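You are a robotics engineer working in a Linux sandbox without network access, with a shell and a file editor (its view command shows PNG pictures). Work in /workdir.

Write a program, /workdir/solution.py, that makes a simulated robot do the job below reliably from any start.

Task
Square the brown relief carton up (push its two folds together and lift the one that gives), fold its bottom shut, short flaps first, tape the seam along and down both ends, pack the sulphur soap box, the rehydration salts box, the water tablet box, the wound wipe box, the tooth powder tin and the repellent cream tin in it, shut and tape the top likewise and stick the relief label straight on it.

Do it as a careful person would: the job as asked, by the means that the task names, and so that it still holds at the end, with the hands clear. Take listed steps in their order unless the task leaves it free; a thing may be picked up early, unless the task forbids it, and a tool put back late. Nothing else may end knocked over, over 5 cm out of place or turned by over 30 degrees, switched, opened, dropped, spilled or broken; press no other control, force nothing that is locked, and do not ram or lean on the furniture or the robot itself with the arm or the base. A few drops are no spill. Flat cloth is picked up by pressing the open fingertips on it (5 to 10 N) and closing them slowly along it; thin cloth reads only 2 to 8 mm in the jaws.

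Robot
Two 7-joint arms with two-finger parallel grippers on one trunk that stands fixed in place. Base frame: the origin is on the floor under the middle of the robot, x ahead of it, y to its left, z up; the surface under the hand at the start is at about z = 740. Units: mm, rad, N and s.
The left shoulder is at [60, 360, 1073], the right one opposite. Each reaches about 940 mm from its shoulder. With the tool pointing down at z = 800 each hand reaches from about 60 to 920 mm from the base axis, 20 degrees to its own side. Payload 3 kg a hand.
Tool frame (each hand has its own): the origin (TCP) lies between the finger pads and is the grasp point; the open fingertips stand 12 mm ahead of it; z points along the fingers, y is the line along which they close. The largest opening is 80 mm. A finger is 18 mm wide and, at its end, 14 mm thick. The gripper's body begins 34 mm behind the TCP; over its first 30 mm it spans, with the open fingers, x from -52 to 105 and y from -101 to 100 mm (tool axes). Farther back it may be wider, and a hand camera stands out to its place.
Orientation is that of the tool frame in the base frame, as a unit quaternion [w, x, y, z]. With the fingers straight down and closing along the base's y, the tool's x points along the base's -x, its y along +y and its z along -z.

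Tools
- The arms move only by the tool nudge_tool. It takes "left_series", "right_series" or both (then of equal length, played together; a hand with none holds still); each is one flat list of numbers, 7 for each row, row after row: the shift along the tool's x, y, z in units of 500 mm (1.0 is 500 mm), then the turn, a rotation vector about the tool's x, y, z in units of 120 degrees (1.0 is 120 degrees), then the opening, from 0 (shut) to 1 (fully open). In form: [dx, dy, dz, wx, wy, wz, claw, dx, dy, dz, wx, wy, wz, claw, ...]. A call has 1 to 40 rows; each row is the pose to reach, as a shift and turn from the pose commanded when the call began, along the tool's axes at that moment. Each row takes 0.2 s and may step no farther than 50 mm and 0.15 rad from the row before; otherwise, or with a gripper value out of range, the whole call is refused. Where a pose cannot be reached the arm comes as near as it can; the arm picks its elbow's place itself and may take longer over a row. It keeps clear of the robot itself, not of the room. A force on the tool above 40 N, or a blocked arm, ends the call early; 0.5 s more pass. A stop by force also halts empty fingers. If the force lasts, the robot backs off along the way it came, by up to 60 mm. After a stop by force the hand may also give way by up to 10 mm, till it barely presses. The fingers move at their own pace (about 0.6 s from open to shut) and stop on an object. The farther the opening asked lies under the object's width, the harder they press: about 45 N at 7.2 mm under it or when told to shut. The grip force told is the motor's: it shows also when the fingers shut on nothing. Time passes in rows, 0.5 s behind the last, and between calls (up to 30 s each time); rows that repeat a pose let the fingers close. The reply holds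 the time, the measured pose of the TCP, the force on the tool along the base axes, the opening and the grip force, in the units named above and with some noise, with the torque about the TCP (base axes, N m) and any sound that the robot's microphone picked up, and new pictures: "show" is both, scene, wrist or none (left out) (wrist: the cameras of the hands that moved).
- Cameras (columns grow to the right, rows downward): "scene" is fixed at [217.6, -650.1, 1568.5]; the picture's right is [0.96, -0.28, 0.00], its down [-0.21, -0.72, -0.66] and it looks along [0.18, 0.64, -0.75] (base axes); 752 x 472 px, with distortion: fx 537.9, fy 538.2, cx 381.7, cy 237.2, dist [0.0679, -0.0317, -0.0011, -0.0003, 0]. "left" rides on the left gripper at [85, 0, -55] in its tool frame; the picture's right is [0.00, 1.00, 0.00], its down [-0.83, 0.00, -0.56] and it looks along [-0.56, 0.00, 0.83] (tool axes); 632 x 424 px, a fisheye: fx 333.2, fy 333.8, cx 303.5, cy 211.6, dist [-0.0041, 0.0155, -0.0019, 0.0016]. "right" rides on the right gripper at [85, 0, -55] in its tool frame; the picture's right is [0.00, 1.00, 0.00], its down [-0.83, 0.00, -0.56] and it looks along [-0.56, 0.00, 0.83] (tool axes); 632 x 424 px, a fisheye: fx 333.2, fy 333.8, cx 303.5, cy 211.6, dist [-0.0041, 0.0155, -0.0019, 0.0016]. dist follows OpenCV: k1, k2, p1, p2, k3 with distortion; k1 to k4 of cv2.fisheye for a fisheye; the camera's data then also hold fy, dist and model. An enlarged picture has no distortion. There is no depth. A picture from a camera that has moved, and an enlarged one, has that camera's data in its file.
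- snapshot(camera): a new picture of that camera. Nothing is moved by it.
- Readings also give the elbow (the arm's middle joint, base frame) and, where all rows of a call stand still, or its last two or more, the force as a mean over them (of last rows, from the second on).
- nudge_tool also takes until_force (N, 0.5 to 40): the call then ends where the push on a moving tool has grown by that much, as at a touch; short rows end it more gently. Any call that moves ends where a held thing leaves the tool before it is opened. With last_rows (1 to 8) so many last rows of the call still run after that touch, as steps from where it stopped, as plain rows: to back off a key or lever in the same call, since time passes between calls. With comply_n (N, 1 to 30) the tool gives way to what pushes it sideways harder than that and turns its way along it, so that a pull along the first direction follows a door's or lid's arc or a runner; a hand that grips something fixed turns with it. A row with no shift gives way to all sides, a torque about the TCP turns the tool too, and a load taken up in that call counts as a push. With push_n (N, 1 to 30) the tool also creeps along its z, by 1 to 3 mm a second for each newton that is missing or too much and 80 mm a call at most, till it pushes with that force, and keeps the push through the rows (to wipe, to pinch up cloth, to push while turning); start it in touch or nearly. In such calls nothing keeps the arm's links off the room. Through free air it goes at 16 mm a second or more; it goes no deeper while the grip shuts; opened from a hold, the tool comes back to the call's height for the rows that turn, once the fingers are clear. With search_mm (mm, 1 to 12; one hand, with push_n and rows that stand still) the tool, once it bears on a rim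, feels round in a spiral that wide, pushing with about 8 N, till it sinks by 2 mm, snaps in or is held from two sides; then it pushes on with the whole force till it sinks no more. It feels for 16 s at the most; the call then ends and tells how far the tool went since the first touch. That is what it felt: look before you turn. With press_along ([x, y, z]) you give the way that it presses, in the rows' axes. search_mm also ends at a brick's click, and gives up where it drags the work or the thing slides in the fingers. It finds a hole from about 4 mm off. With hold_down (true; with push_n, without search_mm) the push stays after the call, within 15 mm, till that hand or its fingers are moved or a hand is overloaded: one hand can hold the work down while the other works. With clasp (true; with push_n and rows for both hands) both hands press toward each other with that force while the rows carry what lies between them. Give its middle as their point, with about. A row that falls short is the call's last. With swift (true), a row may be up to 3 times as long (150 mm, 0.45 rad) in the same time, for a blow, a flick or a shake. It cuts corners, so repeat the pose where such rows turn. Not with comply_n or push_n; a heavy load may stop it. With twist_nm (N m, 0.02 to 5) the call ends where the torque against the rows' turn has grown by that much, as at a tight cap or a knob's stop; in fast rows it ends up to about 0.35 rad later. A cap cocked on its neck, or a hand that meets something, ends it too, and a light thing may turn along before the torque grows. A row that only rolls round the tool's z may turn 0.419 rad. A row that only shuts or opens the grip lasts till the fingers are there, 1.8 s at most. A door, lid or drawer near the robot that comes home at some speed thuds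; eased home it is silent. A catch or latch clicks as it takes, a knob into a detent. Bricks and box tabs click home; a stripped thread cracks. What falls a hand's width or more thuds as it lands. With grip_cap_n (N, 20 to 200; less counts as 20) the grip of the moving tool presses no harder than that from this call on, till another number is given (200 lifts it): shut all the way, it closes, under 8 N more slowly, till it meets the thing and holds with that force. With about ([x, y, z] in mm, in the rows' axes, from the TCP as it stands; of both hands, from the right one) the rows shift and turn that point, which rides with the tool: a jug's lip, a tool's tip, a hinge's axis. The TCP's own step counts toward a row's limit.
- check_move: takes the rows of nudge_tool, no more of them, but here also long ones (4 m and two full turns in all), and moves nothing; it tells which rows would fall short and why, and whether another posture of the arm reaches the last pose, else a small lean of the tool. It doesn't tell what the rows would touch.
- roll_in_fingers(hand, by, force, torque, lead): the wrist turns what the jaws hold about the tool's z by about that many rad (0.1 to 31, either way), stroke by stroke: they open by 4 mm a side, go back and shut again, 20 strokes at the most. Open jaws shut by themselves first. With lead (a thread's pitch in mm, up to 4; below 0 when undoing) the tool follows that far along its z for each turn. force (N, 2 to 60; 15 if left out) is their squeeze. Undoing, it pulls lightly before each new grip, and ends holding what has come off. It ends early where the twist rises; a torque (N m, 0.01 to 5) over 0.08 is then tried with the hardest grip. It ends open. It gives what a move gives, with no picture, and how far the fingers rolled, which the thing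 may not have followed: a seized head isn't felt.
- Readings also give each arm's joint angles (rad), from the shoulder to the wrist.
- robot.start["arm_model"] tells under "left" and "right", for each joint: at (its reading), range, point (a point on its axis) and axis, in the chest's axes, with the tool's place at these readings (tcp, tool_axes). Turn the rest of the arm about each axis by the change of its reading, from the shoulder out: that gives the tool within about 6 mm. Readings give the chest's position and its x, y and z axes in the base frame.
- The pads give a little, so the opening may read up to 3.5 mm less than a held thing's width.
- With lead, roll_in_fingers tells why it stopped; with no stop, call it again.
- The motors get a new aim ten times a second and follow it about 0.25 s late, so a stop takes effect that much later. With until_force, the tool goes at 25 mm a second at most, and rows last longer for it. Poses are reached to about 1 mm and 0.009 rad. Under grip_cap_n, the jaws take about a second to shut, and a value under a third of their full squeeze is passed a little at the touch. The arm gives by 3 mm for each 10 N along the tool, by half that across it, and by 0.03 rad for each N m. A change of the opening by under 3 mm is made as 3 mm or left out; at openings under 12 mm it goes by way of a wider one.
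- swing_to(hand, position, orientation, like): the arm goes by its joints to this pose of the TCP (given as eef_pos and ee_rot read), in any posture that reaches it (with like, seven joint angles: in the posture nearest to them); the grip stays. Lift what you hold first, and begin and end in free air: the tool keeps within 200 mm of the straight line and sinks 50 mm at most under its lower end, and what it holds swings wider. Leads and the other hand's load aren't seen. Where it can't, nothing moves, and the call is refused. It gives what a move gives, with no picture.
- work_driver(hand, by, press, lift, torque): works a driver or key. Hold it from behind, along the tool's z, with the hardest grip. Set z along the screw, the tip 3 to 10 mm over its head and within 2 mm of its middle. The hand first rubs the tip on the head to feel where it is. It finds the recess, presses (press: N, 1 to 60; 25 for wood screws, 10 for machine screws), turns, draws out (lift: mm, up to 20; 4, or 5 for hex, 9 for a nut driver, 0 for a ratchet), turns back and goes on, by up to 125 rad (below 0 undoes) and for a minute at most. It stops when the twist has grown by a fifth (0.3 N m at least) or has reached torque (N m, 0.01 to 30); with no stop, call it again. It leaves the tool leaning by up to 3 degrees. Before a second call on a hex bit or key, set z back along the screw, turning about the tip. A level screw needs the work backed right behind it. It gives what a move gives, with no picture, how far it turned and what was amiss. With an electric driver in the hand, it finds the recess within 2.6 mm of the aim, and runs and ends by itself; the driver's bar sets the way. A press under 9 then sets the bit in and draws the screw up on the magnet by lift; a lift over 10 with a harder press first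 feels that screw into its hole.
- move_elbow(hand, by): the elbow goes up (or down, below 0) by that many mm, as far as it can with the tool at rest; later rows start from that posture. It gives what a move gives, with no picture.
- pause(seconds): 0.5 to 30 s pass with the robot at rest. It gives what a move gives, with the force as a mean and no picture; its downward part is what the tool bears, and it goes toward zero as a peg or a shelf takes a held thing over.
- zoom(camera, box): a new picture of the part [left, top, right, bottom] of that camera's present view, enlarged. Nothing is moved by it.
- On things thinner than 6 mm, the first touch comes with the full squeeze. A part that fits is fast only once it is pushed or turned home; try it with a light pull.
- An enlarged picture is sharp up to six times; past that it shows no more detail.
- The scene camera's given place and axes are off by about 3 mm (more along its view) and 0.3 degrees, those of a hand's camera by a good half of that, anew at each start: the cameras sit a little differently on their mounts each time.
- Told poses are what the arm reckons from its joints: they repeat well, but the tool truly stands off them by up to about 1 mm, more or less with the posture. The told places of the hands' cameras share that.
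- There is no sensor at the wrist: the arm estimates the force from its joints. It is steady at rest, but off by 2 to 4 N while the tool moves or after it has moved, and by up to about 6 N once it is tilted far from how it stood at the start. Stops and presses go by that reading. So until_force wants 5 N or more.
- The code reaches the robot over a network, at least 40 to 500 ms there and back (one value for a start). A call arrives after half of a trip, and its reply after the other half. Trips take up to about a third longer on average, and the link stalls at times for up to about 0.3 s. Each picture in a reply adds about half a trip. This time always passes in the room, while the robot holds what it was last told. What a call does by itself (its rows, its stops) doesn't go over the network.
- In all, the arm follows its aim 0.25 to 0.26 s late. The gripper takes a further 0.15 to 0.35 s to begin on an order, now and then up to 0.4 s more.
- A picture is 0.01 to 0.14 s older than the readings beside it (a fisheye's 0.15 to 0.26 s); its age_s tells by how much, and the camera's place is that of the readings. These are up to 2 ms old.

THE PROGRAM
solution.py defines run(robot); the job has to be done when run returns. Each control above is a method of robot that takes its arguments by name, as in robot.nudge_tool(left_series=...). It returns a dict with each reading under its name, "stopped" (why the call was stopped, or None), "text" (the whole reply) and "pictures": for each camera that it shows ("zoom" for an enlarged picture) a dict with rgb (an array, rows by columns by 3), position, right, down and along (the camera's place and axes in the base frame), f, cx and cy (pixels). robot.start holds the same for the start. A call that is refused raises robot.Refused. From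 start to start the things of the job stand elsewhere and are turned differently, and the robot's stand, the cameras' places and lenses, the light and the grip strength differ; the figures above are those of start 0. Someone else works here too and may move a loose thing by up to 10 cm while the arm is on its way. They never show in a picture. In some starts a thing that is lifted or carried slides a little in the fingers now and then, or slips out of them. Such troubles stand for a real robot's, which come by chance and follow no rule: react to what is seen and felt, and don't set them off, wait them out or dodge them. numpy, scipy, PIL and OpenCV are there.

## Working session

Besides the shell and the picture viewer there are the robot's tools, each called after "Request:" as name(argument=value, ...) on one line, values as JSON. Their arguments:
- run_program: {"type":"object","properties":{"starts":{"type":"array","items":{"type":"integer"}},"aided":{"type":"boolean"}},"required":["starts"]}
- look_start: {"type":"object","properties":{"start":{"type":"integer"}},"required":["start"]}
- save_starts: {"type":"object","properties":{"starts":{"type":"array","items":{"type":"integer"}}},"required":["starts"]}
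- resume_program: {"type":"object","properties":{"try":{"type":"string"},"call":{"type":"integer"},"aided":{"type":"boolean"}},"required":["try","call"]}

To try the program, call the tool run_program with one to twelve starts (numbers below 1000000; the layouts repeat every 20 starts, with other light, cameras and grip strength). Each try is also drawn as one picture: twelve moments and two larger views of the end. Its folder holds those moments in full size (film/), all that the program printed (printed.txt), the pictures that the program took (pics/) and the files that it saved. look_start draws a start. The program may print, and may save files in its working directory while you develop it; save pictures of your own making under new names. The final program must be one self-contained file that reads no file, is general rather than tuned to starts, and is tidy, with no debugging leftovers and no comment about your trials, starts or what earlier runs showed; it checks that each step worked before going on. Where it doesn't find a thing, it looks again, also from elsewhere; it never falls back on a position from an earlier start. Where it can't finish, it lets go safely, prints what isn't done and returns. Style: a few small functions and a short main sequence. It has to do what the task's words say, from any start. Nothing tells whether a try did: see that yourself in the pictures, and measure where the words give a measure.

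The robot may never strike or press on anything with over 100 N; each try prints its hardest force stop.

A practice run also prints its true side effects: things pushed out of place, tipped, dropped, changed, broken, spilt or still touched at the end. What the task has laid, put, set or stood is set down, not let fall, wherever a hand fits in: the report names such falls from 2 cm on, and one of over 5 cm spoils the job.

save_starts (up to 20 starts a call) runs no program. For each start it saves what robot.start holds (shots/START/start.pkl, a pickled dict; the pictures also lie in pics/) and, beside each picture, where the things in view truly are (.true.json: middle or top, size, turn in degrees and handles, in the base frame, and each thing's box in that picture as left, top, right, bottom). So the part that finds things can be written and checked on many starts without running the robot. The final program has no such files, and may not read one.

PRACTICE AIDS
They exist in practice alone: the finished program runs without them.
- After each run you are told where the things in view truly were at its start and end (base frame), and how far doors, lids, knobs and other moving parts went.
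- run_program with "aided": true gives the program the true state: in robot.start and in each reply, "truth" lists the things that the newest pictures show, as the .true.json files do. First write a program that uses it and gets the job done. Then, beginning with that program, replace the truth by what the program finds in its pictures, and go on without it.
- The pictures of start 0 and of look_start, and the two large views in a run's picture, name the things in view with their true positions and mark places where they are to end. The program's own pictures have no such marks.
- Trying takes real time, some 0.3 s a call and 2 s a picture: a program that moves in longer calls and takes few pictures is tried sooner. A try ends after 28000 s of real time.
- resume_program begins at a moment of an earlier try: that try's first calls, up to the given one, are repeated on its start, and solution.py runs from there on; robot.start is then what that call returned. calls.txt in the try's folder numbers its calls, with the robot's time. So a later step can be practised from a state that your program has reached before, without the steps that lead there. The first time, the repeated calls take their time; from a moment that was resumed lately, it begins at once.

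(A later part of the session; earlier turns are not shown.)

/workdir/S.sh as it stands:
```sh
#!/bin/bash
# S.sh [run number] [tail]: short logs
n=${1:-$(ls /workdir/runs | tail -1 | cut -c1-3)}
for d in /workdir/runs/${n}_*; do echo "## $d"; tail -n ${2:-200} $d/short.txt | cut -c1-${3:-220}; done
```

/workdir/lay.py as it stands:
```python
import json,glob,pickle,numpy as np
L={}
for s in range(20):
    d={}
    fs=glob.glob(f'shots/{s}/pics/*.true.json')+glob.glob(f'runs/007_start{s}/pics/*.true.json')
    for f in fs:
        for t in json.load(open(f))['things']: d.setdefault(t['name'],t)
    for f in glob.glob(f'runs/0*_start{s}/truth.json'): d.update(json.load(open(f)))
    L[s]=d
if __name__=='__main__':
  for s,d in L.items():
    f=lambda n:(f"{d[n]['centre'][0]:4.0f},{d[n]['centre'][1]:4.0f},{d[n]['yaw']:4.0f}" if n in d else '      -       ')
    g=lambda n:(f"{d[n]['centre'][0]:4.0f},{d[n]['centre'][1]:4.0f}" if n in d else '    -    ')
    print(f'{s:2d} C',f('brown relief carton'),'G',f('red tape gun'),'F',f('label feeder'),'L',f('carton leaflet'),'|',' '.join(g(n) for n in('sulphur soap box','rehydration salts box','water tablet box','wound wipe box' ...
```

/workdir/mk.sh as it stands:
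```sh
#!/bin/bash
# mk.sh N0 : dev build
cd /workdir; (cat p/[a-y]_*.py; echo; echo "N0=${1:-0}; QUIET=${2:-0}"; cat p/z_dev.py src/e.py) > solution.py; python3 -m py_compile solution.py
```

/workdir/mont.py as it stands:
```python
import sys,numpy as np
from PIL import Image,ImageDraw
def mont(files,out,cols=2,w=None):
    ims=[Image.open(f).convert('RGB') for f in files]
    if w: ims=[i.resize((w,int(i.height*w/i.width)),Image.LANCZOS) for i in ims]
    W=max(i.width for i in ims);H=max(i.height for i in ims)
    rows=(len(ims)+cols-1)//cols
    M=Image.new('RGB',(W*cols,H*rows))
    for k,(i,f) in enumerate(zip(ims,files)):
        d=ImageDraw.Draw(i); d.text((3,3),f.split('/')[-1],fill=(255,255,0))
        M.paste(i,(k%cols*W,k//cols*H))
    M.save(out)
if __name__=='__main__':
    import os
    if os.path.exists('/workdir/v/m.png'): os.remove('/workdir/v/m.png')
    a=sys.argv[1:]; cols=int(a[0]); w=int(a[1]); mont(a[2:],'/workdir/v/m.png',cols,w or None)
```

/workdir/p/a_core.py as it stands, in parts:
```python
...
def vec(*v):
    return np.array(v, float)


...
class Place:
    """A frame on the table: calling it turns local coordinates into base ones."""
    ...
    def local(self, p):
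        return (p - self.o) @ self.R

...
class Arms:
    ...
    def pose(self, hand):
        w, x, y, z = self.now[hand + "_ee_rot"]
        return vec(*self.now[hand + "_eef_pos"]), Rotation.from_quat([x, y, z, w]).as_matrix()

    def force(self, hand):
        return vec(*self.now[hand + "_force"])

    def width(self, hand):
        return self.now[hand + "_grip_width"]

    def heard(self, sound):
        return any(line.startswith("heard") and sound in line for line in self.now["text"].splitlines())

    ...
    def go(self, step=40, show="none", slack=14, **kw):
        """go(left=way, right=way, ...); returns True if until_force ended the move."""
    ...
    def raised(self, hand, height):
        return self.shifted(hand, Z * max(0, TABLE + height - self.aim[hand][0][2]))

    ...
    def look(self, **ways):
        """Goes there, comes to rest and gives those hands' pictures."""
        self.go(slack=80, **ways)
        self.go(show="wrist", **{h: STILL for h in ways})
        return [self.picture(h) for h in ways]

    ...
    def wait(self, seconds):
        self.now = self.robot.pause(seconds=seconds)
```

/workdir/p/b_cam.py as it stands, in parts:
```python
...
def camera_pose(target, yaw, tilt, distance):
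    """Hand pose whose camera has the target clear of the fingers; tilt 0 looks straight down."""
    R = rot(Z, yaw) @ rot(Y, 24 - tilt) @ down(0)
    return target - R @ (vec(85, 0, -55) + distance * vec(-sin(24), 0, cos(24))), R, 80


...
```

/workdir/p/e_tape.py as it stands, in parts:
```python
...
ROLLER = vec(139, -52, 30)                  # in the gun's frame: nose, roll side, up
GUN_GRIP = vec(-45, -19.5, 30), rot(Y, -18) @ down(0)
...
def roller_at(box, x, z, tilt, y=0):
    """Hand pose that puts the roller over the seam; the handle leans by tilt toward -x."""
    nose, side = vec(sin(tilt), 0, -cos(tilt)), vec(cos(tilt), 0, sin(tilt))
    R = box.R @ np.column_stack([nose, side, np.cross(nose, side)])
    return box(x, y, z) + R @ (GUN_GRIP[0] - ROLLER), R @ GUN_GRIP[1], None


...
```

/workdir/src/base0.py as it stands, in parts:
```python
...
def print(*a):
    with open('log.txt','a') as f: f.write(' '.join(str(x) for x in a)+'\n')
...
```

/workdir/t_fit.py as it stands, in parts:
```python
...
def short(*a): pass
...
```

View /workdir/v/m.png

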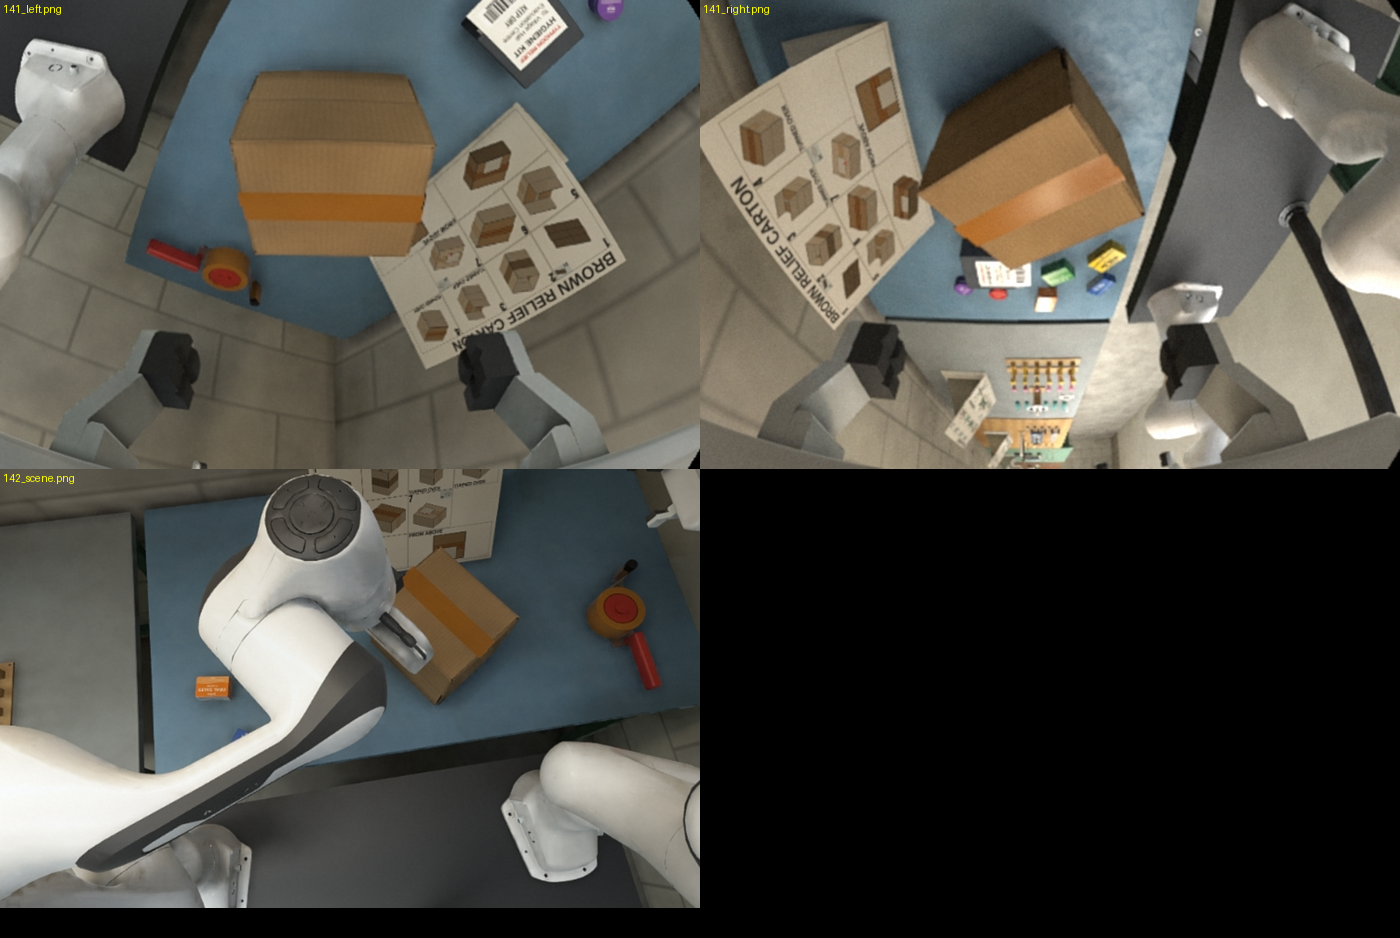

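```bash
cd /workdir && cat > src/e.py <<'E'
def main(a):
    box=Place(451,-196,33)
    a.look(right=camera_pose(box(-111,0,160),box.yaw+25,45,300))
    a.look(right=[a.raised('right',400),camera_pose(box(0,0,160),120,10,400)])
    a.look(left=camera_pose(box(111,0,160),box.yaw-140,35,330))
E
./mk.sh 114 0
```

```text
(no output)
```

Request:
resume_program(try="066_start3", call=114)

```text
start 3: the program ran to its end; ended at 367 s after 6 calls; force stops 0; side effects: none; picture: runs/067_start3/film.png
truly, at the start (base frame, mm): brown relief carton middle [403.0, -85.0, 742.0], turned -90.0 degrees; sulphur soap box middle [290.0, 134.0, 754.0], turned 53.0 degrees; brown relief carton inside top [363.0, -85.0, 838.0], turned -90.0 degrees; rehydration salts box middle [424.0, 316.0, 756.0], turned 82.0 degrees; water tablet box middle [286.0, 251.0, 752.0], turned -121.0 degrees; wound wipe box middle [397.0, 193.0, 755.0], turned 33.0 degrees; tooth powder tin middle [543.0, 265.0, 757.0], turned -21.0 degrees; repellent cream tin middle [629.0, 251.0, 754.0], turned -128.0 degrees; relief label middle [516.0, 116.0, 815.0], turned -90.0 degrees; carton leaflet middle [757.0, -180.0, 873.0], turned -90.0 degrees; brown relief carton left top flap middle [493.0, -70.0, 749.0], turned to 0.0 degrees (shut 90.0, open 0.0); brown relief carton front top flap middle [497.0, -85.0, 742.0], turned to 0.0 degrees (shut 90.0, open 0.0); brown relief carton back top flap middle [497.0, -275.0, 752.0], turned to 0.0 degrees (shut 90.0, open 0.0); label feeder middle [544.0, 116.0, 777.0], turned -90.0 degrees; brown relief carton left wall middle [403.0, -70.0, 749.0], turned to 2.0 degrees (shut 90.0, open 0.0); brown relief carton back wall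 middle [403.0, -275.0, 752.0], turned to 178.0 degrees (shut 90.0, open 0.0)
truly, at the end (base frame, mm): brown relief carton middle [398.0, -115.0, 881.0], turned -147.0 degrees; sulphur soap box middle [290.0, 134.0, 754.0], turned 53.0 degrees; brown relief carton inside top [451.0, -196.0, 921.0], turned -147.0 degrees; rehydration salts box middle [424.0, 316.0, 756.0], turned 82.0 degrees; water tablet box middle [286.0, 251.0, 752.0], turned -121.0 degrees; wound wipe box middle [397.0, 193.0, 755.0], turned 33.0 degrees; tooth powder tin middle [543.0, 265.0, 757.0], turned -21.0 degrees; repellent cream tin middle [629.0, 251.0, 754.0], turned -128.0 degrees; relief label middle [516.0, 116.0, 815.0], turned -90.0 degrees; brown relief carton left bottom flap middle [506.0, -161.0, 923.0], turned to 90.4 degrees (shut 90.0, open 0.0); brown relief carton left wall middle [546.0, -134.0, 881.0], turned to 90.9 degrees (shut 90.0, open 0.0); brown relief carton front bottom flap middle [424.0, -155.0, 927.0], turned to 90.3 degrees (shut 90.0, open 0.0); brown relief carton back bottom flap middle [480.0, -235.0, 927.0], turned to 90.2 degrees (shut 90.0, open 0.0); brown relief carton right bottom flap middle [399.0, -229.0, 923.0], turned to 90.5 degrees (shut 90.0, open 0.0); brown relief carton back wall middle [507.0, -275.0, 881.0], turned to 89.1 degrees (shut 90.0, open 0.0); brown relief carton left top flap middle [546.0, -134.0, 792.0], turned to 0.0 degrees (shut 90.0, open 0.0)
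truly, parts that move: brown relief carton left top flap turns from 90 (shut) to 0 (open) degrees: 0 at the start, 0 to 0 on the way, 0 at the end; brown relief carton front top flap turns from 90 (shut) to 0 (open) degrees: 0 at the start, 0 to 1.7 on the way, 1 at the end; brown relief carton back top flap turns from 90 (shut) to 0 (open) degrees: 0 at the start, -0.4 to 1.5 on the way, 1.4 at the end; brown relief carton left wall turns from 90 (shut) to 0 (open) degrees: 2 at the start, 2 to 135 on the way, 90.9 at the end; brown relief carton back wall turns from 90 (shut) to 0 (open) degrees: 178 at the start, 45 to 178 on the way, 89.1 at the end; brown relief carton back bottom flap turns from 90 (shut) to 0 (open) degrees: 0 at the start, 0 to 90.3 on the way, 90.2 at the end; brown relief carton front bottom flap turns from 90 (shut) to 0 (open) degrees: 0 at the start, -0.1 to 90.3 on the way, 90.3 at the end; brown relief carton left bottom flap turns from 90 (shut) to 0 (open) degrees: 0 at the start, 0 to 148 on the way, 90.4 at the end
```

```bash
cd /workdir && ./S.sh; python3 mont.py 3 560 $(ls runs/067*/pics/*.png | tail -3)
```

```text
## /workdir/runs/067_start3tail: cannot open '/workdir/runs/067_start3/short.txt' for reading: No such file or directory
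```

View /workdir/v/m.png

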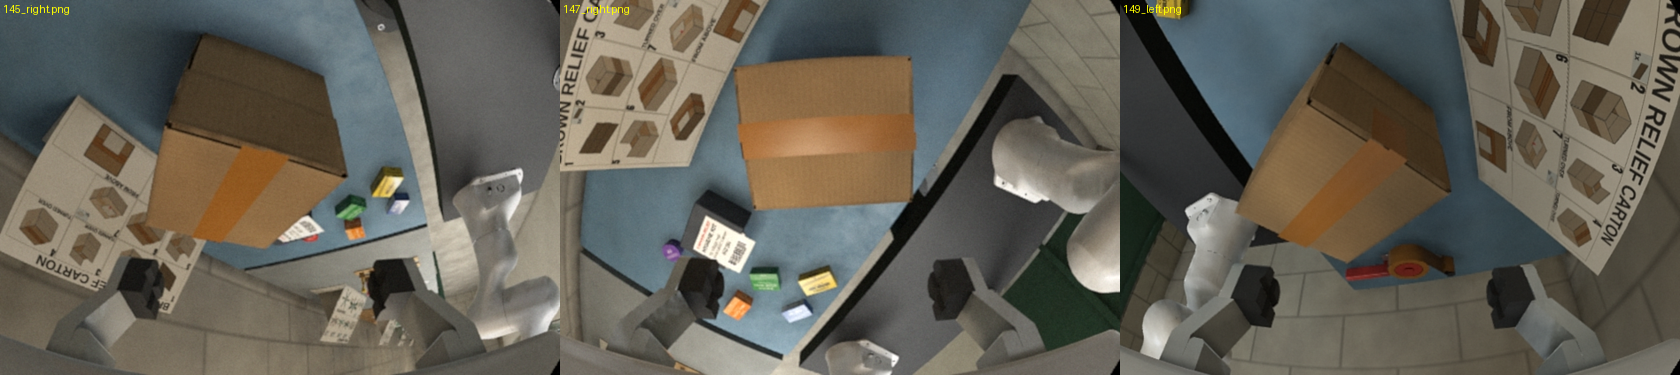

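```bash
cd /workdir && python3 - <<'E'
from PIL import Image
d='runs/067_start3/pics/'
a=Image.open(d+'145_right.png').crop((200,80,400,240)).resize((700,560),Image.LANCZOS).point(lambda v:min(255,v*1.7))
b=Image.open(d+'149_left.png').crop((220,90,400,234)).resize((700,560),Image.LANCZOS).point(lambda v:min(255,v*1.5))
m=Image.new('RGB',(1400,560)); m.paste(a,(0,0)); m.paste(b,(700,0)); m.save('v/m.png')
E
grep -l "snap" runs/*/log.txt | tail -8
```

```text
runs/038_start8/log.txt
runs/052_start8/log.txt
runs/054_start8/log.txt
runs/066_start3/log.txt
```

View /workdir/v/m.png

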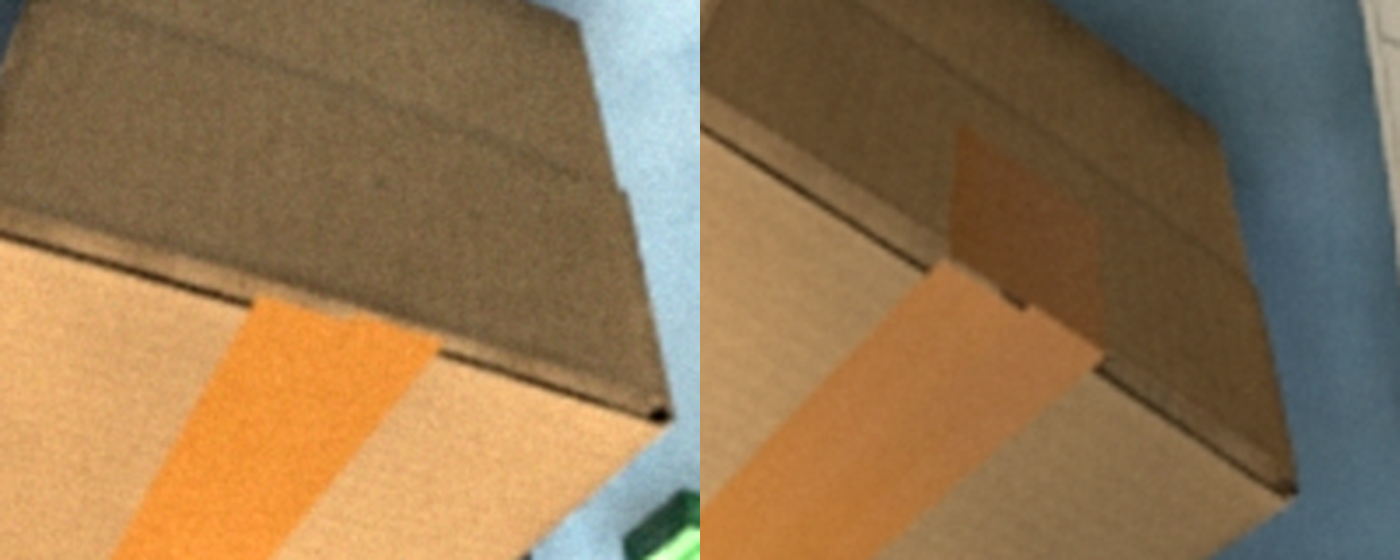

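```bash
cd /workdir && cat > src/e.py <<'E'
def roller(a,box):
    p,R=a.pose('right'); return box.local(p - R @ GUN_GRIP[1].T @ (GUN_GRIP[0] - ROLLER))
def main(a):
    box=Place(453,-197,33.9); top=189.5
    def move(*way, step=8):
        a.go(right=[roller_at(box, x, top + z, *rest) for x, z, *rest in way], step=step)
    for x in (-126,-124,-122,-120,-118,-116,-114,-112):
        move((x,-6,52),(x,-6,52),(x,-6,52))
        short(x,(roller(a,box)-top*Z).round(1),(a.force('right')@box.R).round(1),(vec(*a.now['right_torque'])@box.R).round(2),a.width('right'),a.now['right_grip_force'])
    move((-116,-55,52),step=5)
    short(x,(roller(a,box)-top*Z).round(1),(a.force('right')@box.R).round(1),(vec(*a.now['right_torque'])@box.R).round(2),a.width('right'),a.now['right_grip_force'])
    for t in (49,46,43,40,37):
        move((-116,-55,t),(-116,-55,t))
        short(t,(roller(a,box)-top*Z).round(1),(a.force('right')@box.R).round(1),(vec(*a.now['right_torque'])@box.R).round(2),a.width('right'),a.now['right_grip_force'])
        if a.heard('snap'): break
    move((-140, -50, 40), (-150, 30, 20),(-60, 40, 0, -200), step=25)
    a.robot.zoom(camera='scene',box=[400,100,600,260])
E
./mk.sh 102 0; grep -n "rip\|snap" -B3 runs/054*/log.txt | cut -c1-170 | head -60
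```

```text
17-236[945] r[603,-215,1013] F[3,2,-3] w22.0 
18-237[947] r[587,-224,1036] F[1,1,-1] w22.0 
19-238[951] r[541,-249,1033] F[0,2,2] w22.0 
20:   238 TEXT ['heard: rip, rip']
21-239[953] l[356,-153,942] F[2,0,0] 
22-240[957] r[436,-306,1034] F[1,1,4] w22.0 
23:   240 TEXT ['heard: rip, rip, rip']
--
25-242[961] l[524,-220,853] F[1,0,0] 
26-243[963] l[524,-220,849] F[-4,6,14] 
27-244[966] r[397,-326,1035] F[1,0,3] w22.0 
28:   244 TEXT ['heard: rip']
29-245[971] r[261,-399,983] F[-1,1,0] w22.0 
30:   245 TEXT ['heard: rip']
31-246[973] r[262,-398,983] F[-4,-1,0] w22.0 
32-247[976] r[264,-397,934] F[-4,-2,0] w22.0 
33:   247 TEXT ['heard: rip, snap, rip']
34-248[978] r[277,-389,944] F[-6,-1,0] w22.3 
35:   248 TEXT ['heard: snap']
```

Request:
resume_program(try="066_start3", call=102)

```text
start 3: the program ran to its end; ended at 349 s after 13 calls; force stops 0; side effects: relief carton front bottom is still touched; relief gun is still touched; picture: runs/068_start3/film.png
truly, at the start (base frame, mm): brown relief carton middle [403.0, -85.0, 742.0], turned -90.0 degrees; sulphur soap box middle [290.0, 134.0, 754.0], turned 53.0 degrees; brown relief carton inside top [363.0, -85.0, 838.0], turned -90.0 degrees; rehydration salts box middle [424.0, 316.0, 756.0], turned 82.0 degrees; water tablet box middle [286.0, 251.0, 752.0], turned -121.0 degrees; wound wipe box middle [397.0, 193.0, 755.0], turned 33.0 degrees; tooth powder tin middle [543.0, 265.0, 757.0], turned -21.0 degrees; repellent cream tin middle [629.0, 251.0, 754.0], turned -128.0 degrees; relief label middle [516.0, 116.0, 815.0], turned -90.0 degrees; carton leaflet middle [757.0, -180.0, 873.0], turned -90.0 degrees; brown relief carton left top flap middle [493.0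, -70.0, 749.0], turned to 0.0 degrees (shut 90.0, open 0.0); brown relief carton front top flap middle [497.0, -85.0, 742.0], turned to 0.0 degrees (shut 90.0, open 0.0); brown relief carton back top flap middle [497.0, -275.0, 752.0], turned to 0.0 degrees (shut 90.0, open 0.0); label feeder middle [544.0, 116.0, 777.0], turned -90.0 degrees; brown relief carton left wall middle [403.0, -70.0, 749.0], turned to 2.0 degrees (shut 90.0, open 0.0); brown relief carton back wall middle [403.0, -275.0, 752.0], turned to 178.0 degrees (shut 90.0, open 0.0)
truly, at the end (base frame, mm): brown relief carton middle [400.0, -117.0, 881.0], turned -147.0 degrees; sulphur soap box middle [290.0, 134.0, 754.0], turned 53.0 degrees; rehydration salts box middle [424.0, 316.0, 756.0], turned 82.0 degrees; water tablet box middle [286.0, 251.0, 752.0], turned -121.0 degrees; wound wipe box middle [397.0, 193.0, 755.0], turned 33.0 degrees; tooth powder tin middle [543.0, 265.0, 757.0], turned -21.0 degrees; repellent cream tin middle [629.0, 251.0, 754.0], turned -128.0 degrees; relief label middle [516.0, 116.0, 815.0], turned -90.0 degrees; brown relief carton left bottom flap middle [508.0, -163.0, 923.0], turned to 90.4 degrees (shut 90.0, open 0.0); red tape gun middle [557.0, -367.0, 1111.0], turned 25.0 degrees; brown relief carton left wall middle [548.0, -136.0, 881.0], turned to 90.9 degrees (shut 90.0, open 0.0); brown relief carton front bottom flap middle [426.0, -158.0, 927.0], turned to 90.3 degrees (shut 90.0, open 0.0); brown relief carton back bottom flap middle [482.0, -237.0, 927.0], turned to 90.1 degrees (shut 90.0, open 0.0); brown relief carton right bottom flap middle [400.0, -232.0, 923.0], turned to 90.5 degrees (shut 90.0, open 0.0); brown relief carton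 left top flap middle [548.0, -136.0, 791.0], turned to 0.0 degrees (shut 90.0, open 0.0); brown relief carton back wall middle [508.0, -278.0, 881.0], turned to 89.1 degrees (shut 90.0, open 0.0)
truly, parts that move: brown relief carton left top flap turns from 90 (shut) to 0 (open) degrees: 0 at the start, 0 to 0 on the way, 0 at the end; brown relief carton front top flap turns from 90 (shut) to 0 (open) degrees: 0 at the start, 0 to 1.7 on the way, 1 at the end; brown relief carton back top flap turns from 90 (shut) to 0 (open) degrees: 0 at the start, -0.4 to 1.5 on the way, 1.4 at the end; brown relief carton left wall turns from 90 (shut) to 0 (open) degrees: 2 at the start, 2 to 135 on the way, 90.9 at the end; brown relief carton back wall turns from 90 (shut) to 0 (open) degrees: 178 at the start, 45 to 178 on the way, 89.1 at the end; brown relief carton back bottom flap turns from 90 (shut) to 0 (open) degrees: 0 at the start, 0 to 90.3 on the way, 90.1 at the end; brown relief carton front bottom flap turns from 90 (shut) to 0 (open) degrees: 0 at the start, -0.1 to 90.3 on the way, 90.3 at the end; brown relief carton left bottom flap turns from 90 (shut) to 0 (open) degrees: 0 at the start, 0 to 148 on the way, 90.4 at the end
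```

```bash
cd /workdir && ./S.sh; python3 mont.py 1 700 $(ls runs/068*/pics/*.png | tail -1)
```

```text
## /workdir/runs/068_start3
-126 [-126.5    0.8   -6.1] [ 4.6  0.3 -5. ] [0.31 0.93 0.83] 22.1 23.4
-124 [-124.1    0.7   -6. ] [ 3.7 -0.7 -5.1] [0.28 0.88 0.76] 22.4 23.4
-122 [-122.8    0.9   -6.1] [ 3.6 -0.9 -5.3] [0.34 0.84 0.93] 22.4 24.0
   106 TEXT ['heard: rip']
-120 [-120.9    1.1   -6.4] [ 3.5 -0.8 -4.9] [0.23 0.9  0.97] 22.8 24.2
-118 [-118.5    1.4   -6.2] [ 3.8 -1.1 -4.9] [0.14 0.96 0.99] 23.1 23.7
-116 [-117.1    2.1   -6.2] [ 3.4 -0.6 -4.6] [0.14 0.96 0.83] 23.5 24.3
-114 [-114.8    2.    -6.4] [ 3.  -0.3 -4.2] [0.06 1.03 0.76] 23.8 23.8
   110 TEXT ['heard: rip']
-112 [-113.1    1.6   -6.4] [ 2.5 -0.6 -4.2] [0.01 1.   0.67] 23.8 24.0
-112 [-113.     1.1  -53.5] [ 4.5 -0.8 -3.1] [0.   0.79 0.81] 24.1 23.8
49 [-112.4    1.3  -52.4] [ 4.5 -0.  -3.7] [0.07 0.69 0.77] 24.1 24.4
   113 TEXT ['heard: snap']
46 [-112.6    0.4  -52.4] [ 4.6  1.3 -4.8] [0.37 0.71 0.68] 24.1 24.3
```

View /workdir/v/m.png

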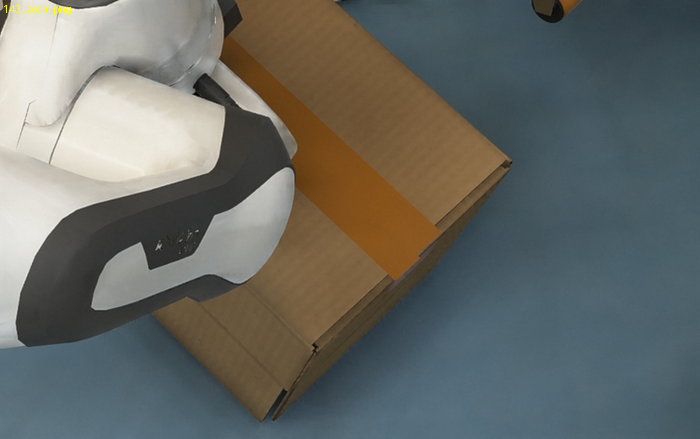

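```bash
cd /workdir && head -c 1500 runs/066*/calls.txt; echo; grep -c . runs/066*/calls.txt; grep -h "grip_force" -r runs/*/printed.txt | head; ls runs; grep -h -o "grip_force[^,]*" -r runs/*/*.txt | sort | uniq -c | sort -rn | head; python3 - <<'E'
import pickle
d=pickle.load(open('/workdir/shots/3/start.pkl','rb')); print(d.keys()); print(d['text'][:1500])
E
```

```text
1 5.9 s nudge_tool
2 8.7 s nudge_tool
3 9.5 s nudge_tool
4 13.6 s nudge_tool
5 16.1 s nudge_tool
6 16.9 s nudge_tool
7 19.1 s nudge_tool
8 19.9 s nudge_tool
9 23.5 s nudge_tool
10 24.3 s nudge_tool
11 26.8 s nudge_tool
12 27.6 s nudge_tool
13 29.2 s nudge_tool
14 31.4 s nudge_tool
15 32.6 s nudge_tool
16 34.4 s nudge_tool
17 35.8 s nudge_tool
18 37.5 s nudge_tool
19 39.5 s nudge_tool
20 39.6 s snapshot
21 43.2 s nudge_tool
22 44.0 s nudge_tool
23 46.5 s nudge_tool
24 49.4 s nudge_tool
25 51.6 s nudge_tool
26 54.0 s nudge_tool
27 54.8 s nudge_tool
28 59.3 s nudge_tool
29 60.5 s nudge_tool
30 62.8 s nudge_tool
31 70.8 s nudge_tool
32 101.4 s pause
33 103.8 s nudge_tool
34 105.0 s nudge_tool
35 107.8 s nudge_tool
36 108.6 s nudge_tool
37 111.4 s swing_to
38 113.5 s swing_to
39 115.5 s nudge_tool
40 117.7 s nudge_tool
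41 123.7 s nudge_tool
42 124.9 s nudge_tool
43 126.3 s nudge_tool
44 128.0 s nudge_tool
45 132.1 s swing_to
46 134.8 s swing_to
47 136.3 s nudge_tool
48 137.1 s nudge_tool
49 145.6 s nudge_tool
50 176.2 s pause
51 180.5 s nudge_tool
52 184.1 s nudge_tool
53 184.9 s nudge_tool
54 188.0 s nudge_tool
55 189.8 s nudge_tool
56 192.7 s nudge_tool
57 195.7 s nudge_tool
58 197.8 s nudge_tool
59 198.9 s nudge_tool
60 202.3 s nudge_tool
61 203.1 s nudge_tool
62 206.3 s nudge_tool
63 209.1 s nudge_tool
64 239.7 s pause
65 242.4 s nudge_tool
66 247.2 s nudge_tool
67 249.3 s nudge_tool
68 251.0 s nudge_tool
69 252.1 s nudge_tool
70 254.3 s nudge_tool
71 256.1 s nudge_tool
72 259
115
dict_keys(['stopped', 'text', 'time', 'left_eef_pos', 'left_ee_rot', 'left_force', 'left_torque', 'left_grip_width', 'left_grip_force', 'left_joint angles', 'left_elbow', 'right_eef_pos', 'right_ee_rot', 'right_force', 'right_torque', 'right_grip_width', 'right_grip_force', 'right_joint angles', 'right_elbow', 'chest position', 'chest axes', 'truth', 'pictures', 'arm_model'])
left_grip_force: 0.0
right_grip_force: 0.2
002_start3
003_start3
004_start3
005_start3
006_start4
007_start0
007_start1
007_start2
007_start3
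007_start4
007_start5
007_start6
007_start7
007_start8
007_start9
008_start8
009_start8
010_start8
011_start8
012_start3
013_start3
014_start3
015_start8
016_start8
017_start8
018_start8
019_start8
020_start8
021_start8
022_start8
023_start8
024_start8
025_start8
026_start8
027_start8
028_start8
029_start8
030_start8
031_start8
032_start8
033_start8
034_start10
034_start11
034_start12
034_start13
034_start14
034_start15
034_start16
034_start17
034_start18
034_start19
035_start8
036_start8
037_start8
038_start8
039_start8
040_start8
041_start8
042_start8
043_start8
044_start8
045_start8
046_start8
047_start8
048_start8
049_start8
050_start8
051_start8
052_start8
053_start8
054_start8
055_start8
056_start8
057_start8
058_start8
059_start8
060_start3
061_start3
062_start3
063_start3
064_start3
065_start3
066_start3
067_start3
068_start3
      2 grip_force'
      1 grip_force: 0.2
      1 grip_force: 0.0
dict_keys(['stopped', 'text', 'time', 'left_eef_pos', 'left_ee_rot', 'left_force', 'left_torque', 'left_grip_width', 'left_grip_force', 'left_joint angles', 'left_elbow', 'right_eef_pos', 'right_ee_rot', 'right_force', 'right_torque', 'right_grip_width', 'right_grip_force', 'right_joint angles', 'right_elbow', 'chest position', 'chest axes', 'pictures', 'arm_model'])
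time: 0.0
left_eef_pos: [425.4, 314.8, 1027.6]
left_ee_rot: [0.0, 0.0, 1.0, 0.0]
left_force: [0.0, 0.0, 0.0]
left_torque: [0.0, 0.0, 0.0]
left_grip_width: 79.9
left_grip_force: 0.2
left_joint angles: [0.07, -0.506, 0.052, 2.693, 0.031, 0.953, 0.098]
left_elbow: [-21.1, 361.2, 1389.0]
right_eef_pos: [642.5, -150.3, 1007.1]
right_ee_rot: [0.001, -0.002, 1.0, -0.002]
right_force: [0.0, 0.0, 0.0]
right_torque: [0.0, 0.0, 0.0]
right_grip_width: 79.9
right_grip_force: 0.2
right_joint angles: [0.257, 0.274, 0.098, 1.876, -0.035, 0.991, 0.365]
right_elbow: [216.9, -310.8, 1355.0]
chest position: [-0.0, 0.0, 1072.9]
chest axes: [[1.0, 0.0, 0.0], [0.0, 1.0, 0.0], [0.0, 0.0, 1.0]]
```

```bash
cd /workdir && cat > src/e.py <<'E'
def main(a):
    a.go(left=[(None,None,0)]*8,right=[(None,None,0)]*8)
    short(a.now['left_grip_force'],a.now['right_grip_force'])
    a.wait(3); short(a.now['left_grip_force'],a.now['right_grip_force'])
    a.go(left=[(None,None,40)]*5,right=[(None,None,40)]*5)
    a.go(left=[(None,None,0)]*8,right=[(None,None,0)]*8,grip_cap_n=200)
    short(a.now['left_grip_force'],a.now['right_grip_force'])
E
./mk.sh 0 0; grep -n "grip_force\|gf" devlib.py | head -5; grep -h " w2[0-9]" runs/02[5-9]*/log.txt runs/03*/log.txt | head -5 | cut -c1-200
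```

```text
[459] r [384, -675, 771] e[1, -3, 1] 0.00 F[0, 0, 0] w22.0 g30.3 
[460] r [384, -674, 810] e[2, -2, 0] 0.01 F[2, -1, -6] w22.0 g30.3 
[468] r [386, -672, 1009] e[3, 0, -1] 0.01 F[2, 0, -4] w22.0 g29.6 
[473] r [682, -476, 1107] e[1, 2, -1] 0.01 F[1, 1, -2] w22.0 g29.6 
[474] r [717, -454, 1118] e[1, 1, -2] 0.01 F[0, 0, -3] w22.0 g30.0 
```

Request:
run_program(starts=[0,8,3])

```text
start 0: the program ran to its end; ended at 12 s after 4 calls; force stops 0; side effects: none; picture: runs/069_start0/film.png
truly, at the start (base frame, mm): brown relief carton middle [465.0, -46.0, 742.0], turned -77.0 degrees; sulphur soap box middle [277.0, 136.0, 754.0], turned 154.0 degrees; brown relief carton inside top [426.0, -54.0, 838.0], turned -77.0 degrees; rehydration salts box middle [439.0, 288.0, 756.0], turned -159.0 degrees; water tablet box middle [438.0, 141.0, 752.0], turned 58.0 degrees; wound wipe box middle [310.0, 265.0, 755.0], turned 160.0 degrees; tooth powder tin middle [489.0, 393.0, 757.0], turned 120.0 degrees; repellent cream tin middle [588.0, 337.0, 754.0], turned -146.0 degrees; relief label middle [541.0, 164.0, 815.0], turned -101.0 degrees; label feeder middle [568.0, 159.0, 777.0], turned -101.0 degrees; brown relief carton left bottom flap middle [373.0, -51.0, 749.0], turned to 0.0 degrees (shut 90.0, open 0.0); brown relief carton left wall middle [461.0, -31.0, 749.0], turned to 2.0 degrees (shut 90.0, open 0.0); brown relief carton front bottom flap middle [373.0, -67.0, 742.0], turned to 0.0 degrees (shut 90.0, open 0.0); brown relief carton left top flap middle [549.0, -11.0, 749.0], turned to 0.0 degrees (shut 90.0, open 0.0); brown relief carton front top flap middle [556.0, -25.0, 742.0], turned to 0.0 degrees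 (shut 90.0, open 0.0); brown relief carton back bottom flap middle [415.0, -252.0, 752.0], turned to 0.0 degrees (shut 90.0, open 0.0)
truly, at the end (base frame, mm): brown relief carton middle [465.0, -46.0, 742.0], turned -77.0 degrees; sulphur soap box middle [277.0, 136.0, 754.0], turned 154.0 degrees; brown relief carton inside top [426.0, -54.0, 838.0], turned -77.0 degrees; rehydration salts box middle [439.0, 288.0, 756.0], turned -159.0 degrees; water tablet box middle [438.0, 141.0, 752.0], turned 58.0 degrees; wound wipe box middle [310.0, 265.0, 755.0], turned 160.0 degrees; tooth powder tin middle [489.0, 393.0, 757.0], turned 120.0 degrees; repellent cream tin middle [588.0, 337.0, 754.0], turned -146.0 degrees; relief label middle [541.0, 164.0, 815.0], turned -101.0 degrees; label feeder middle [568.0, 159.0, 777.0], turned -101.0 degrees; brown relief carton left bottom flap middle [373.0, -51.0, 749.0], turned to 0.0 degrees (shut 90.0, open 0.0); brown relief carton left wall middle [461.0, -31.0, 749.0], turned to 2.0 degrees (shut 90.0, open 0.0); brown relief carton front bottom flap middle [373.0, -67.0, 742.0], turned to 0.0 degrees (shut 90.0, open 0.0); brown relief carton left top flap middle [549.0, -11.0, 749.0], turned to 0.0 degrees (shut 90.0, open 0.0); brown relief carton front top flap middle [556.0, -25.0, 742.0], turned to 0.0 degrees (shut 90.0, open 0.0); brown relief carton back bottom flap middle [415.0, -252.0, 752.0], turned to 0.0 degrees (shut 90.0, open 0.0)
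truly, parts that move: brown relief carton left bottom flap turns from 90 (shut) to 0 (open) degrees: 0 at the start, 0 to 0 on the way, 0 at the end; brown relief carton left wall turns from 90 (shut) to 0 (open) degrees: 2 at the start, 2 to 2 on the way, 2 at the end; brown relief carton front bottom flap turns from 90 (shut) to 0 (open) degrees: 0 at the start, 0 to 0 on the way, 0 at the end; brown relief carton left top flap turns from 90 (shut) to 0 (open) degrees: 0 at the start, 0 to 0 on the way, 0 at the end; brown relief carton front top flap turns from 90 (shut) to 0 (open) degrees: 0 at the start, 0 to 0 on the way, 0 at the end; brown relief carton back bottom flap turns from 90 (shut) to 0 (open) degrees: 0 at the start, 0 to 0 on the way, 0 at the end

start 8: the program ran to its end; ended at 13 s after 4 calls; force stops 0; side effects: none; picture: runs/069_start8/film.png
truly, at the start (base frame, mm): brown relief carton middle [403.0, -235.0, 742.0], turned -90.0 degrees; sulphur soap box middle [279.0, -74.0, 754.0], turned 87.0 degrees; brown relief carton inside top [363.0, -235.0, 838.0], turned -90.0 degrees; rehydration salts box middle [400.0, 62.0, 756.0], turned -102.0 degrees; water tablet box middle [271.0, 114.0, 752.0], turned 140.0 degrees; wound wipe box middle [604.0, 161.0, 755.0], turned -171.0 degrees; tooth powder tin middle [418.0, 173.0, 757.0], turned -168.0 degrees; repellent cream tin middle [504.0, 170.0, 754.0], turned 111.0 degrees; relief label middle [516.0, -34.0, 815.0], turned -90.0 degrees; carton leaflet middle [757.0, -330.0, 873.0], turned -90.0 degrees; label feeder middle [544.0, -34.0, 777.0], turned -90.0 degrees; brown relief carton back top flap middle [497.0, -425.0, 752.0], turned to 0.0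 degrees (shut 90.0, open 0.0); brown relief carton left top flap middle [493.0, -220.0, 749.0], turned to 0.0 degrees (shut 90.0, open 0.0); brown relief carton right top flap middle [493.0, -440.0, 745.0], turned to -0.0 degrees (shut 90.0, open 0.0); brown relief carton front top flap middle [497.0, -235.0, 742.0], turned to 0.0 degrees (shut 90.0, open 0.0); brown relief carton back wall middle [403.0, -425.0, 752.0], turned to 178.0 degrees (shut 90.0, open 0.0)
truly, at the end (base frame, mm): brown relief carton middle [403.0, -235.0, 742.0], turned -90.0 degrees; sulphur soap box middle [279.0, -74.0, 754.0], turned 87.0 degrees; brown relief carton inside top [363.0, -235.0, 838.0], turned -90.0 degrees; rehydration salts box middle [400.0, 62.0, 756.0], turned -102.0 degrees; water tablet box middle [271.0, 114.0, 752.0], turned 140.0 degrees; wound wipe box middle [604.0, 161.0, 755.0], turned -171.0 degrees; tooth powder tin middle [418.0, 173.0, 757.0], turned -168.0 degrees; repellent cream tin middle [504.0, 170.0, 754.0], turned 111.0 degrees; relief label middle [516.0, -34.0, 815.0], turned -90.0 degrees; carton leaflet middle [757.0, -330.0, 873.0], turned -90.0 degrees; label feeder middle [544.0, -34.0, 777.0], turned -90.0 degrees; brown relief carton back top flap middle [497.0, -425.0, 752.0], turned to 0.0 degrees (shut 90.0, open 0.0); brown relief carton left top flap middle [493.0, -220.0, 749.0], turned to 0.0 degrees (shut 90.0, open 0.0); brown relief carton right top flap middle [493.0, -440.0, 745.0], turned to -0.0 degrees (shut 90.0, open 0.0); brown relief carton front top flap middle [497.0, -235.0, 742.0], turned to 0.0 degrees (shut 90.0, open 0.0); brown relief carton back wall middle [403.0, -425.0, 752.0], turned to 178.0 degrees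 (shut 90.0, open 0.0)
truly, parts that move: brown relief carton back top flap turns from 90 (shut) to 0 (open) degrees: 0 at the start, 0 to 0 on the way, 0 at the end; brown relief carton left top flap turns from 90 (shut) to 0 (open) degrees: 0 at the start, 0 to 0 on the way, 0 at the end; brown relief carton right top flap turns from 90 (shut) to 0 (open) degrees: -0 at the start, -0 to -0 on the way, -0 at the end; brown relief carton front top flap turns from 90 (shut) to 0 (open) degrees: 0 at the start, 0 to 0 on the way, 0 at the end; brown relief carton back wall turns from 90 (shut) to 0 (open) degrees: 178 at the start, 178 to 178 on the way, 178 at the end

start 3: the program ran to its end; ended at 11 s after 4 calls; force stops 0; side effects: none; picture: runs/069_start3/film.png
truly, at the start (base frame, mm): brown relief carton middle [403.0, -85.0, 742.0], turned -90.0 degrees; sulphur soap box middle [290.0, 134.0, 754.0], turned 53.0 degrees; brown relief carton inside top [363.0, -85.0, 838.0], turned -90.0 degrees; rehydration salts box middle [424.0, 316.0, 756.0], turned 82.0 degrees; water tablet box middle [286.0, 251.0, 752.0], turned -121.0 degrees; wound wipe box middle [397.0, 193.0, 755.0], turned 33.0 degrees; tooth powder tin middle [543.0, 265.0, 757.0], turned -21.0 degrees; repellent cream tin middle [629.0, 251.0, 754.0], turned -128.0 degrees; relief label middle [516.0, 116.0, 815.0], turned -90.0 degrees; carton leaflet middle [757.0, -180.0, 873.0], turned -90.0 degrees; brown relief carton left top flap middle [493.0, -70.0, 749.0], turned to 0.0 degrees (shut 90.0, open 0.0); brown relief carton front top flap middle [497.0, -85.0, 742.0], turned to 0.0 degrees (shut 90.0, open 0.0); brown relief carton back top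 flap middle [497.0, -275.0, 752.0], turned to 0.0 degrees (shut 90.0, open 0.0); label feeder middle [544.0, 116.0, 777.0], turned -90.0 degrees; brown relief carton left wall middle [403.0, -70.0, 749.0], turned to 2.0 degrees (shut 90.0, open 0.0); brown relief carton back wall middle [403.0, -275.0, 752.0], turned to 178.0 degrees (shut 90.0, open 0.0)
truly, at the end (base frame, mm): brown relief carton middle [403.0, -85.0, 742.0], turned -90.0 degrees; sulphur soap box middle [290.0, 134.0, 754.0], turned 53.0 degrees; brown relief carton inside top [363.0, -85.0, 838.0], turned -90.0 degrees; rehydration salts box middle [424.0, 316.0, 756.0], turned 82.0 degrees; water tablet box middle [286.0, 251.0, 752.0], turned -121.0 degrees; wound wipe box middle [397.0, 193.0, 755.0], turned 33.0 degrees; tooth powder tin middle [543.0, 265.0, 757.0], turned -21.0 degrees; repellent cream tin middle [629.0, 251.0, 754.0], turned -128.0 degrees; relief label middle [516.0, 116.0, 815.0], turned -90.0 degrees; carton leaflet middle [757.0, -180.0, 873.0], turned -90.0 degrees; brown relief carton left top flap middle [493.0, -70.0, 749.0], turned to 0.0 degrees (shut 90.0, open 0.0); brown relief carton front top flap middle [497.0, -85.0, 742.0], turned to 0.0 degrees (shut 90.0, open 0.0); brown relief carton back top flap middle [497.0, -275.0, 752.0], turned to 0.0 degrees (shut 90.0, open 0.0); label feeder middle [544.0, 116.0, 777.0], turned -90.0 degrees; brown relief carton left wall middle [403.0, -70.0, 749.0], turned to 2.0 degrees (shut 90.0, open 0.0); brown relief carton back wall middle [403.0, -275.0, 752.0], turned to 178.0 degrees (shut 90.0, open 0.0)
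truly, parts that move: brown relief carton left top flap turns from 90 (shut) to 0 (open) degrees: 0 at the start, 0 to 0 on the way, 0 at the end; brown relief carton front top flap turns from 90 (shut) to 0 (open) degrees: 0 at the start, 0 to 0 on the way, 0 at the end; brown relief carton back top flap turns from 90 (shut) to 0 (open) degrees: 0 at the start, 0 to 0 on the way, 0 at the end; brown relief carton left wall turns from 90 (shut) to 0 (open) degrees: 2 at the start, 2 to 2 on the way, 2 at the end; brown relief carton back wall turns from 90 (shut) to 0 (open) degrees: 178 at the start, 178 to 178 on the way, 178 at the end
```

```bash
cd /workdir && ./S.sh; cat gunfit.py | head -40; ls v | head -80
```

```text
## /workdir/runs/069_start0
34.8 34.7
34.9 34.7
34.9 34.9
## /workdir/runs/069_start3
19.0 18.8
18.7 19.1
18.3 18.4
## /workdir/runs/069_start8
20.9 23.0
21.3 23.6
23.4 23.6
from devlib import *
from lay import L
ims=[]
for s in (3,7,11,17):
    d=f'runs/007_start{s}' if s<10 else f'runs/034_start{s}'
    r=loadpic(d+'/pics/002_right'); g=L[s]['red tape gun']
    if s==3: print(g)
    R=rot(Z,g['yaw']); k=.5
    for z in (30,62):
        if s in(11,17): continue
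        o=A([*g['centre'][:2],740+z])+R@[-160,100,0]
        im=np.ascontiguousarray(ortho(r,o,R@[k,0,0],R@[0,-k,0],700,400))
        for x in range(-150,190,50): cv2.line(im,(int((x+160)/k),0),(int((x+160)/k),400),(255,255,0) if x else (0,255,0),1)
        for y in range(-100,101,50): cv2.line(im,(0,int((100-y)/k)),(700,int((100-y)/k)),(255,255,0) if y else (0,255,0),1)
        ims.append(im)
Image.fromarray(np.vstack([np.hstack(ims[i:i+2]) for i in (0,2)])).save('v/m.png')
m.png
m1.png
sc0.png
sc12.png
sc16.png
sc4.png
sc8.png
```

```bash
cd /workdir && cat > src/e.py <<'E'
def main(a):
    g=Place(420,-636,0)
    for yaw,tilt,d in ((0,0,230),(90,55,260),(-70,55,260),(170,45,260)):
        a.look(right=[a.raised('right',250),camera_pose(g(40,-10,30),yaw,tilt,d)])
E
./mk.sh 114 0
```

```text
(no output)
```

Request:
resume_program(try="066_start3", call=114)

```text
start 3: the program ran to its end; ended at 366 s after 4 calls; force stops 0; side effects: none; picture: runs/070_start3/film.png
truly, at the start (base frame, mm): brown relief carton middle [403.0, -85.0, 742.0], turned -90.0 degrees; sulphur soap box middle [290.0, 134.0, 754.0], turned 53.0 degrees; brown relief carton inside top [363.0, -85.0, 838.0], turned -90.0 degrees; rehydration salts box middle [424.0, 316.0, 756.0], turned 82.0 degrees; water tablet box middle [286.0, 251.0, 752.0], turned -121.0 degrees; wound wipe box middle [397.0, 193.0, 755.0], turned 33.0 degrees; tooth powder tin middle [543.0, 265.0, 757.0], turned -21.0 degrees; repellent cream tin middle [629.0, 251.0, 754.0], turned -128.0 degrees; relief label middle [516.0, 116.0, 815.0], turned -90.0 degrees; carton leaflet middle [757.0, -180.0, 873.0], turned -90.0 degrees; brown relief carton left top flap middle [493.0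, -70.0, 749.0], turned to 0.0 degrees (shut 90.0, open 0.0); brown relief carton front top flap middle [497.0, -85.0, 742.0], turned to 0.0 degrees (shut 90.0, open 0.0); brown relief carton back top flap middle [497.0, -275.0, 752.0], turned to 0.0 degrees (shut 90.0, open 0.0); label feeder middle [544.0, 116.0, 777.0], turned -90.0 degrees; brown relief carton left wall middle [403.0, -70.0, 749.0], turned to 2.0 degrees (shut 90.0, open 0.0); brown relief carton back wall middle [403.0, -275.0, 752.0], turned to 178.0 degrees (shut 90.0, open 0.0)
truly, at the end (base frame, mm): brown relief carton middle [398.0, -115.0, 881.0], turned -147.0 degrees; sulphur soap box middle [290.0, 134.0, 754.0], turned 53.0 degrees; brown relief carton inside top [451.0, -196.0, 921.0], turned -147.0 degrees; rehydration salts box middle [424.0, 316.0, 756.0], turned 82.0 degrees; water tablet box middle [286.0, 251.0, 752.0], turned -121.0 degrees; wound wipe box middle [397.0, 193.0, 755.0], turned 33.0 degrees; tooth powder tin middle [543.0, 265.0, 757.0], turned -21.0 degrees; repellent cream tin middle [629.0, 251.0, 754.0], turned -128.0 degrees; relief label middle [516.0, 116.0, 815.0], turned -90.0 degrees; red tape gun middle [418.0, -636.0, 769.0], turned 0.0 degrees; brown relief carton front bottom flap middle [424.0, -155.0, 927.0], turned to 90.3 degrees (shut 90.0, open 0.0); brown relief carton right bottom flap middle [399.0, -229.0, 923.0], turned to 90.5 degrees (shut 90.0, open 0.0); brown relief carton left bottom flap middle [506.0, -161.0, 923.0], turned to 90.4 degrees (shut 90.0, open 0.0); brown relief carton back bottom flap middle [480.0, -235.0, 927.0], turned to 90.2 degrees (shut 90.0, open 0.0); brown relief carton right wall middle [359.0, -257.0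, 881.0], turned to 90.9 degrees (shut 90.0, open 0.0); brown relief carton left wall middle [546.0, -134.0, 881.0], turned to 90.9 degrees (shut 90.0, open 0.0)
truly, parts that move: brown relief carton left top flap turns from 90 (shut) to 0 (open) degrees: 0 at the start, 0 to 0 on the way, 0 at the end; brown relief carton front top flap turns from 90 (shut) to 0 (open) degrees: 0 at the start, 0 to 0 on the way, 0 at the end; brown relief carton back top flap turns from 90 (shut) to 0 (open) degrees: 0 at the start, 0 to 1 on the way, 1 at the end; brown relief carton left wall turns from 90 (shut) to 0 (open) degrees: 2 at the start, 2 to 90.9 on the way, 90.9 at the end; brown relief carton back wall turns from 90 (shut) to 0 (open) degrees: 178 at the start, 89.1 to 178 on the way, 89.1 at the end; brown relief carton front bottom flap turns from 90 (shut) to 0 (open) degrees: 90.3 at the start, 90.3 to 90.3 on the way, 90.3 at the end; brown relief carton back bottom flap turns from 90 (shut) to 0 (open) degrees: 90.2 at the start, 90.2 to 90.2 on the way, 90.2 at the end; brown relief carton right bottom flap turns from 90 (shut) to 0 (open) degrees: 90.5 at the start, 90.5 to 90.5 on the way, 90.5 at the end
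```

```bash
cd /workdir && ./S.sh; python3 - <<'E'
from PIL import Image
import glob
fs=sorted(glob.glob('runs/070_start3/pics/*right.png'))[-2:]
print(fs)
m=Image.new('RGB',(1600,640))
for i,f in enumerate(fs): m.paste(Image.open(f).crop((100,20,500,340)).resize((800,640),Image.LANCZOS).point(lambda v:min(255,255*(v/255)**.6)),(800*i,0))
m.save('v/m.png')
E
```

```text
## /workdir/runs/070_start3
117[365] r[467,-747,923] F[2,1,1] q[-1.1,0.4,0.2,1.9,0.2,1.2,-2.4] in row 17 (right hand): the arm was blocked (hand on something outside); the commanded pose is now the measured one
   117 TEXT ['the right wrist leant on something, up to 49 N']
TROUBLE 117 stopped in row 17 (right hand): the arm was blocked (hand on something outside); the commanded pose is now the measured one ['look:197']
['runs/070_start3/pics/144_right.png', 'runs/070_start3/pics/146_right.png']
```

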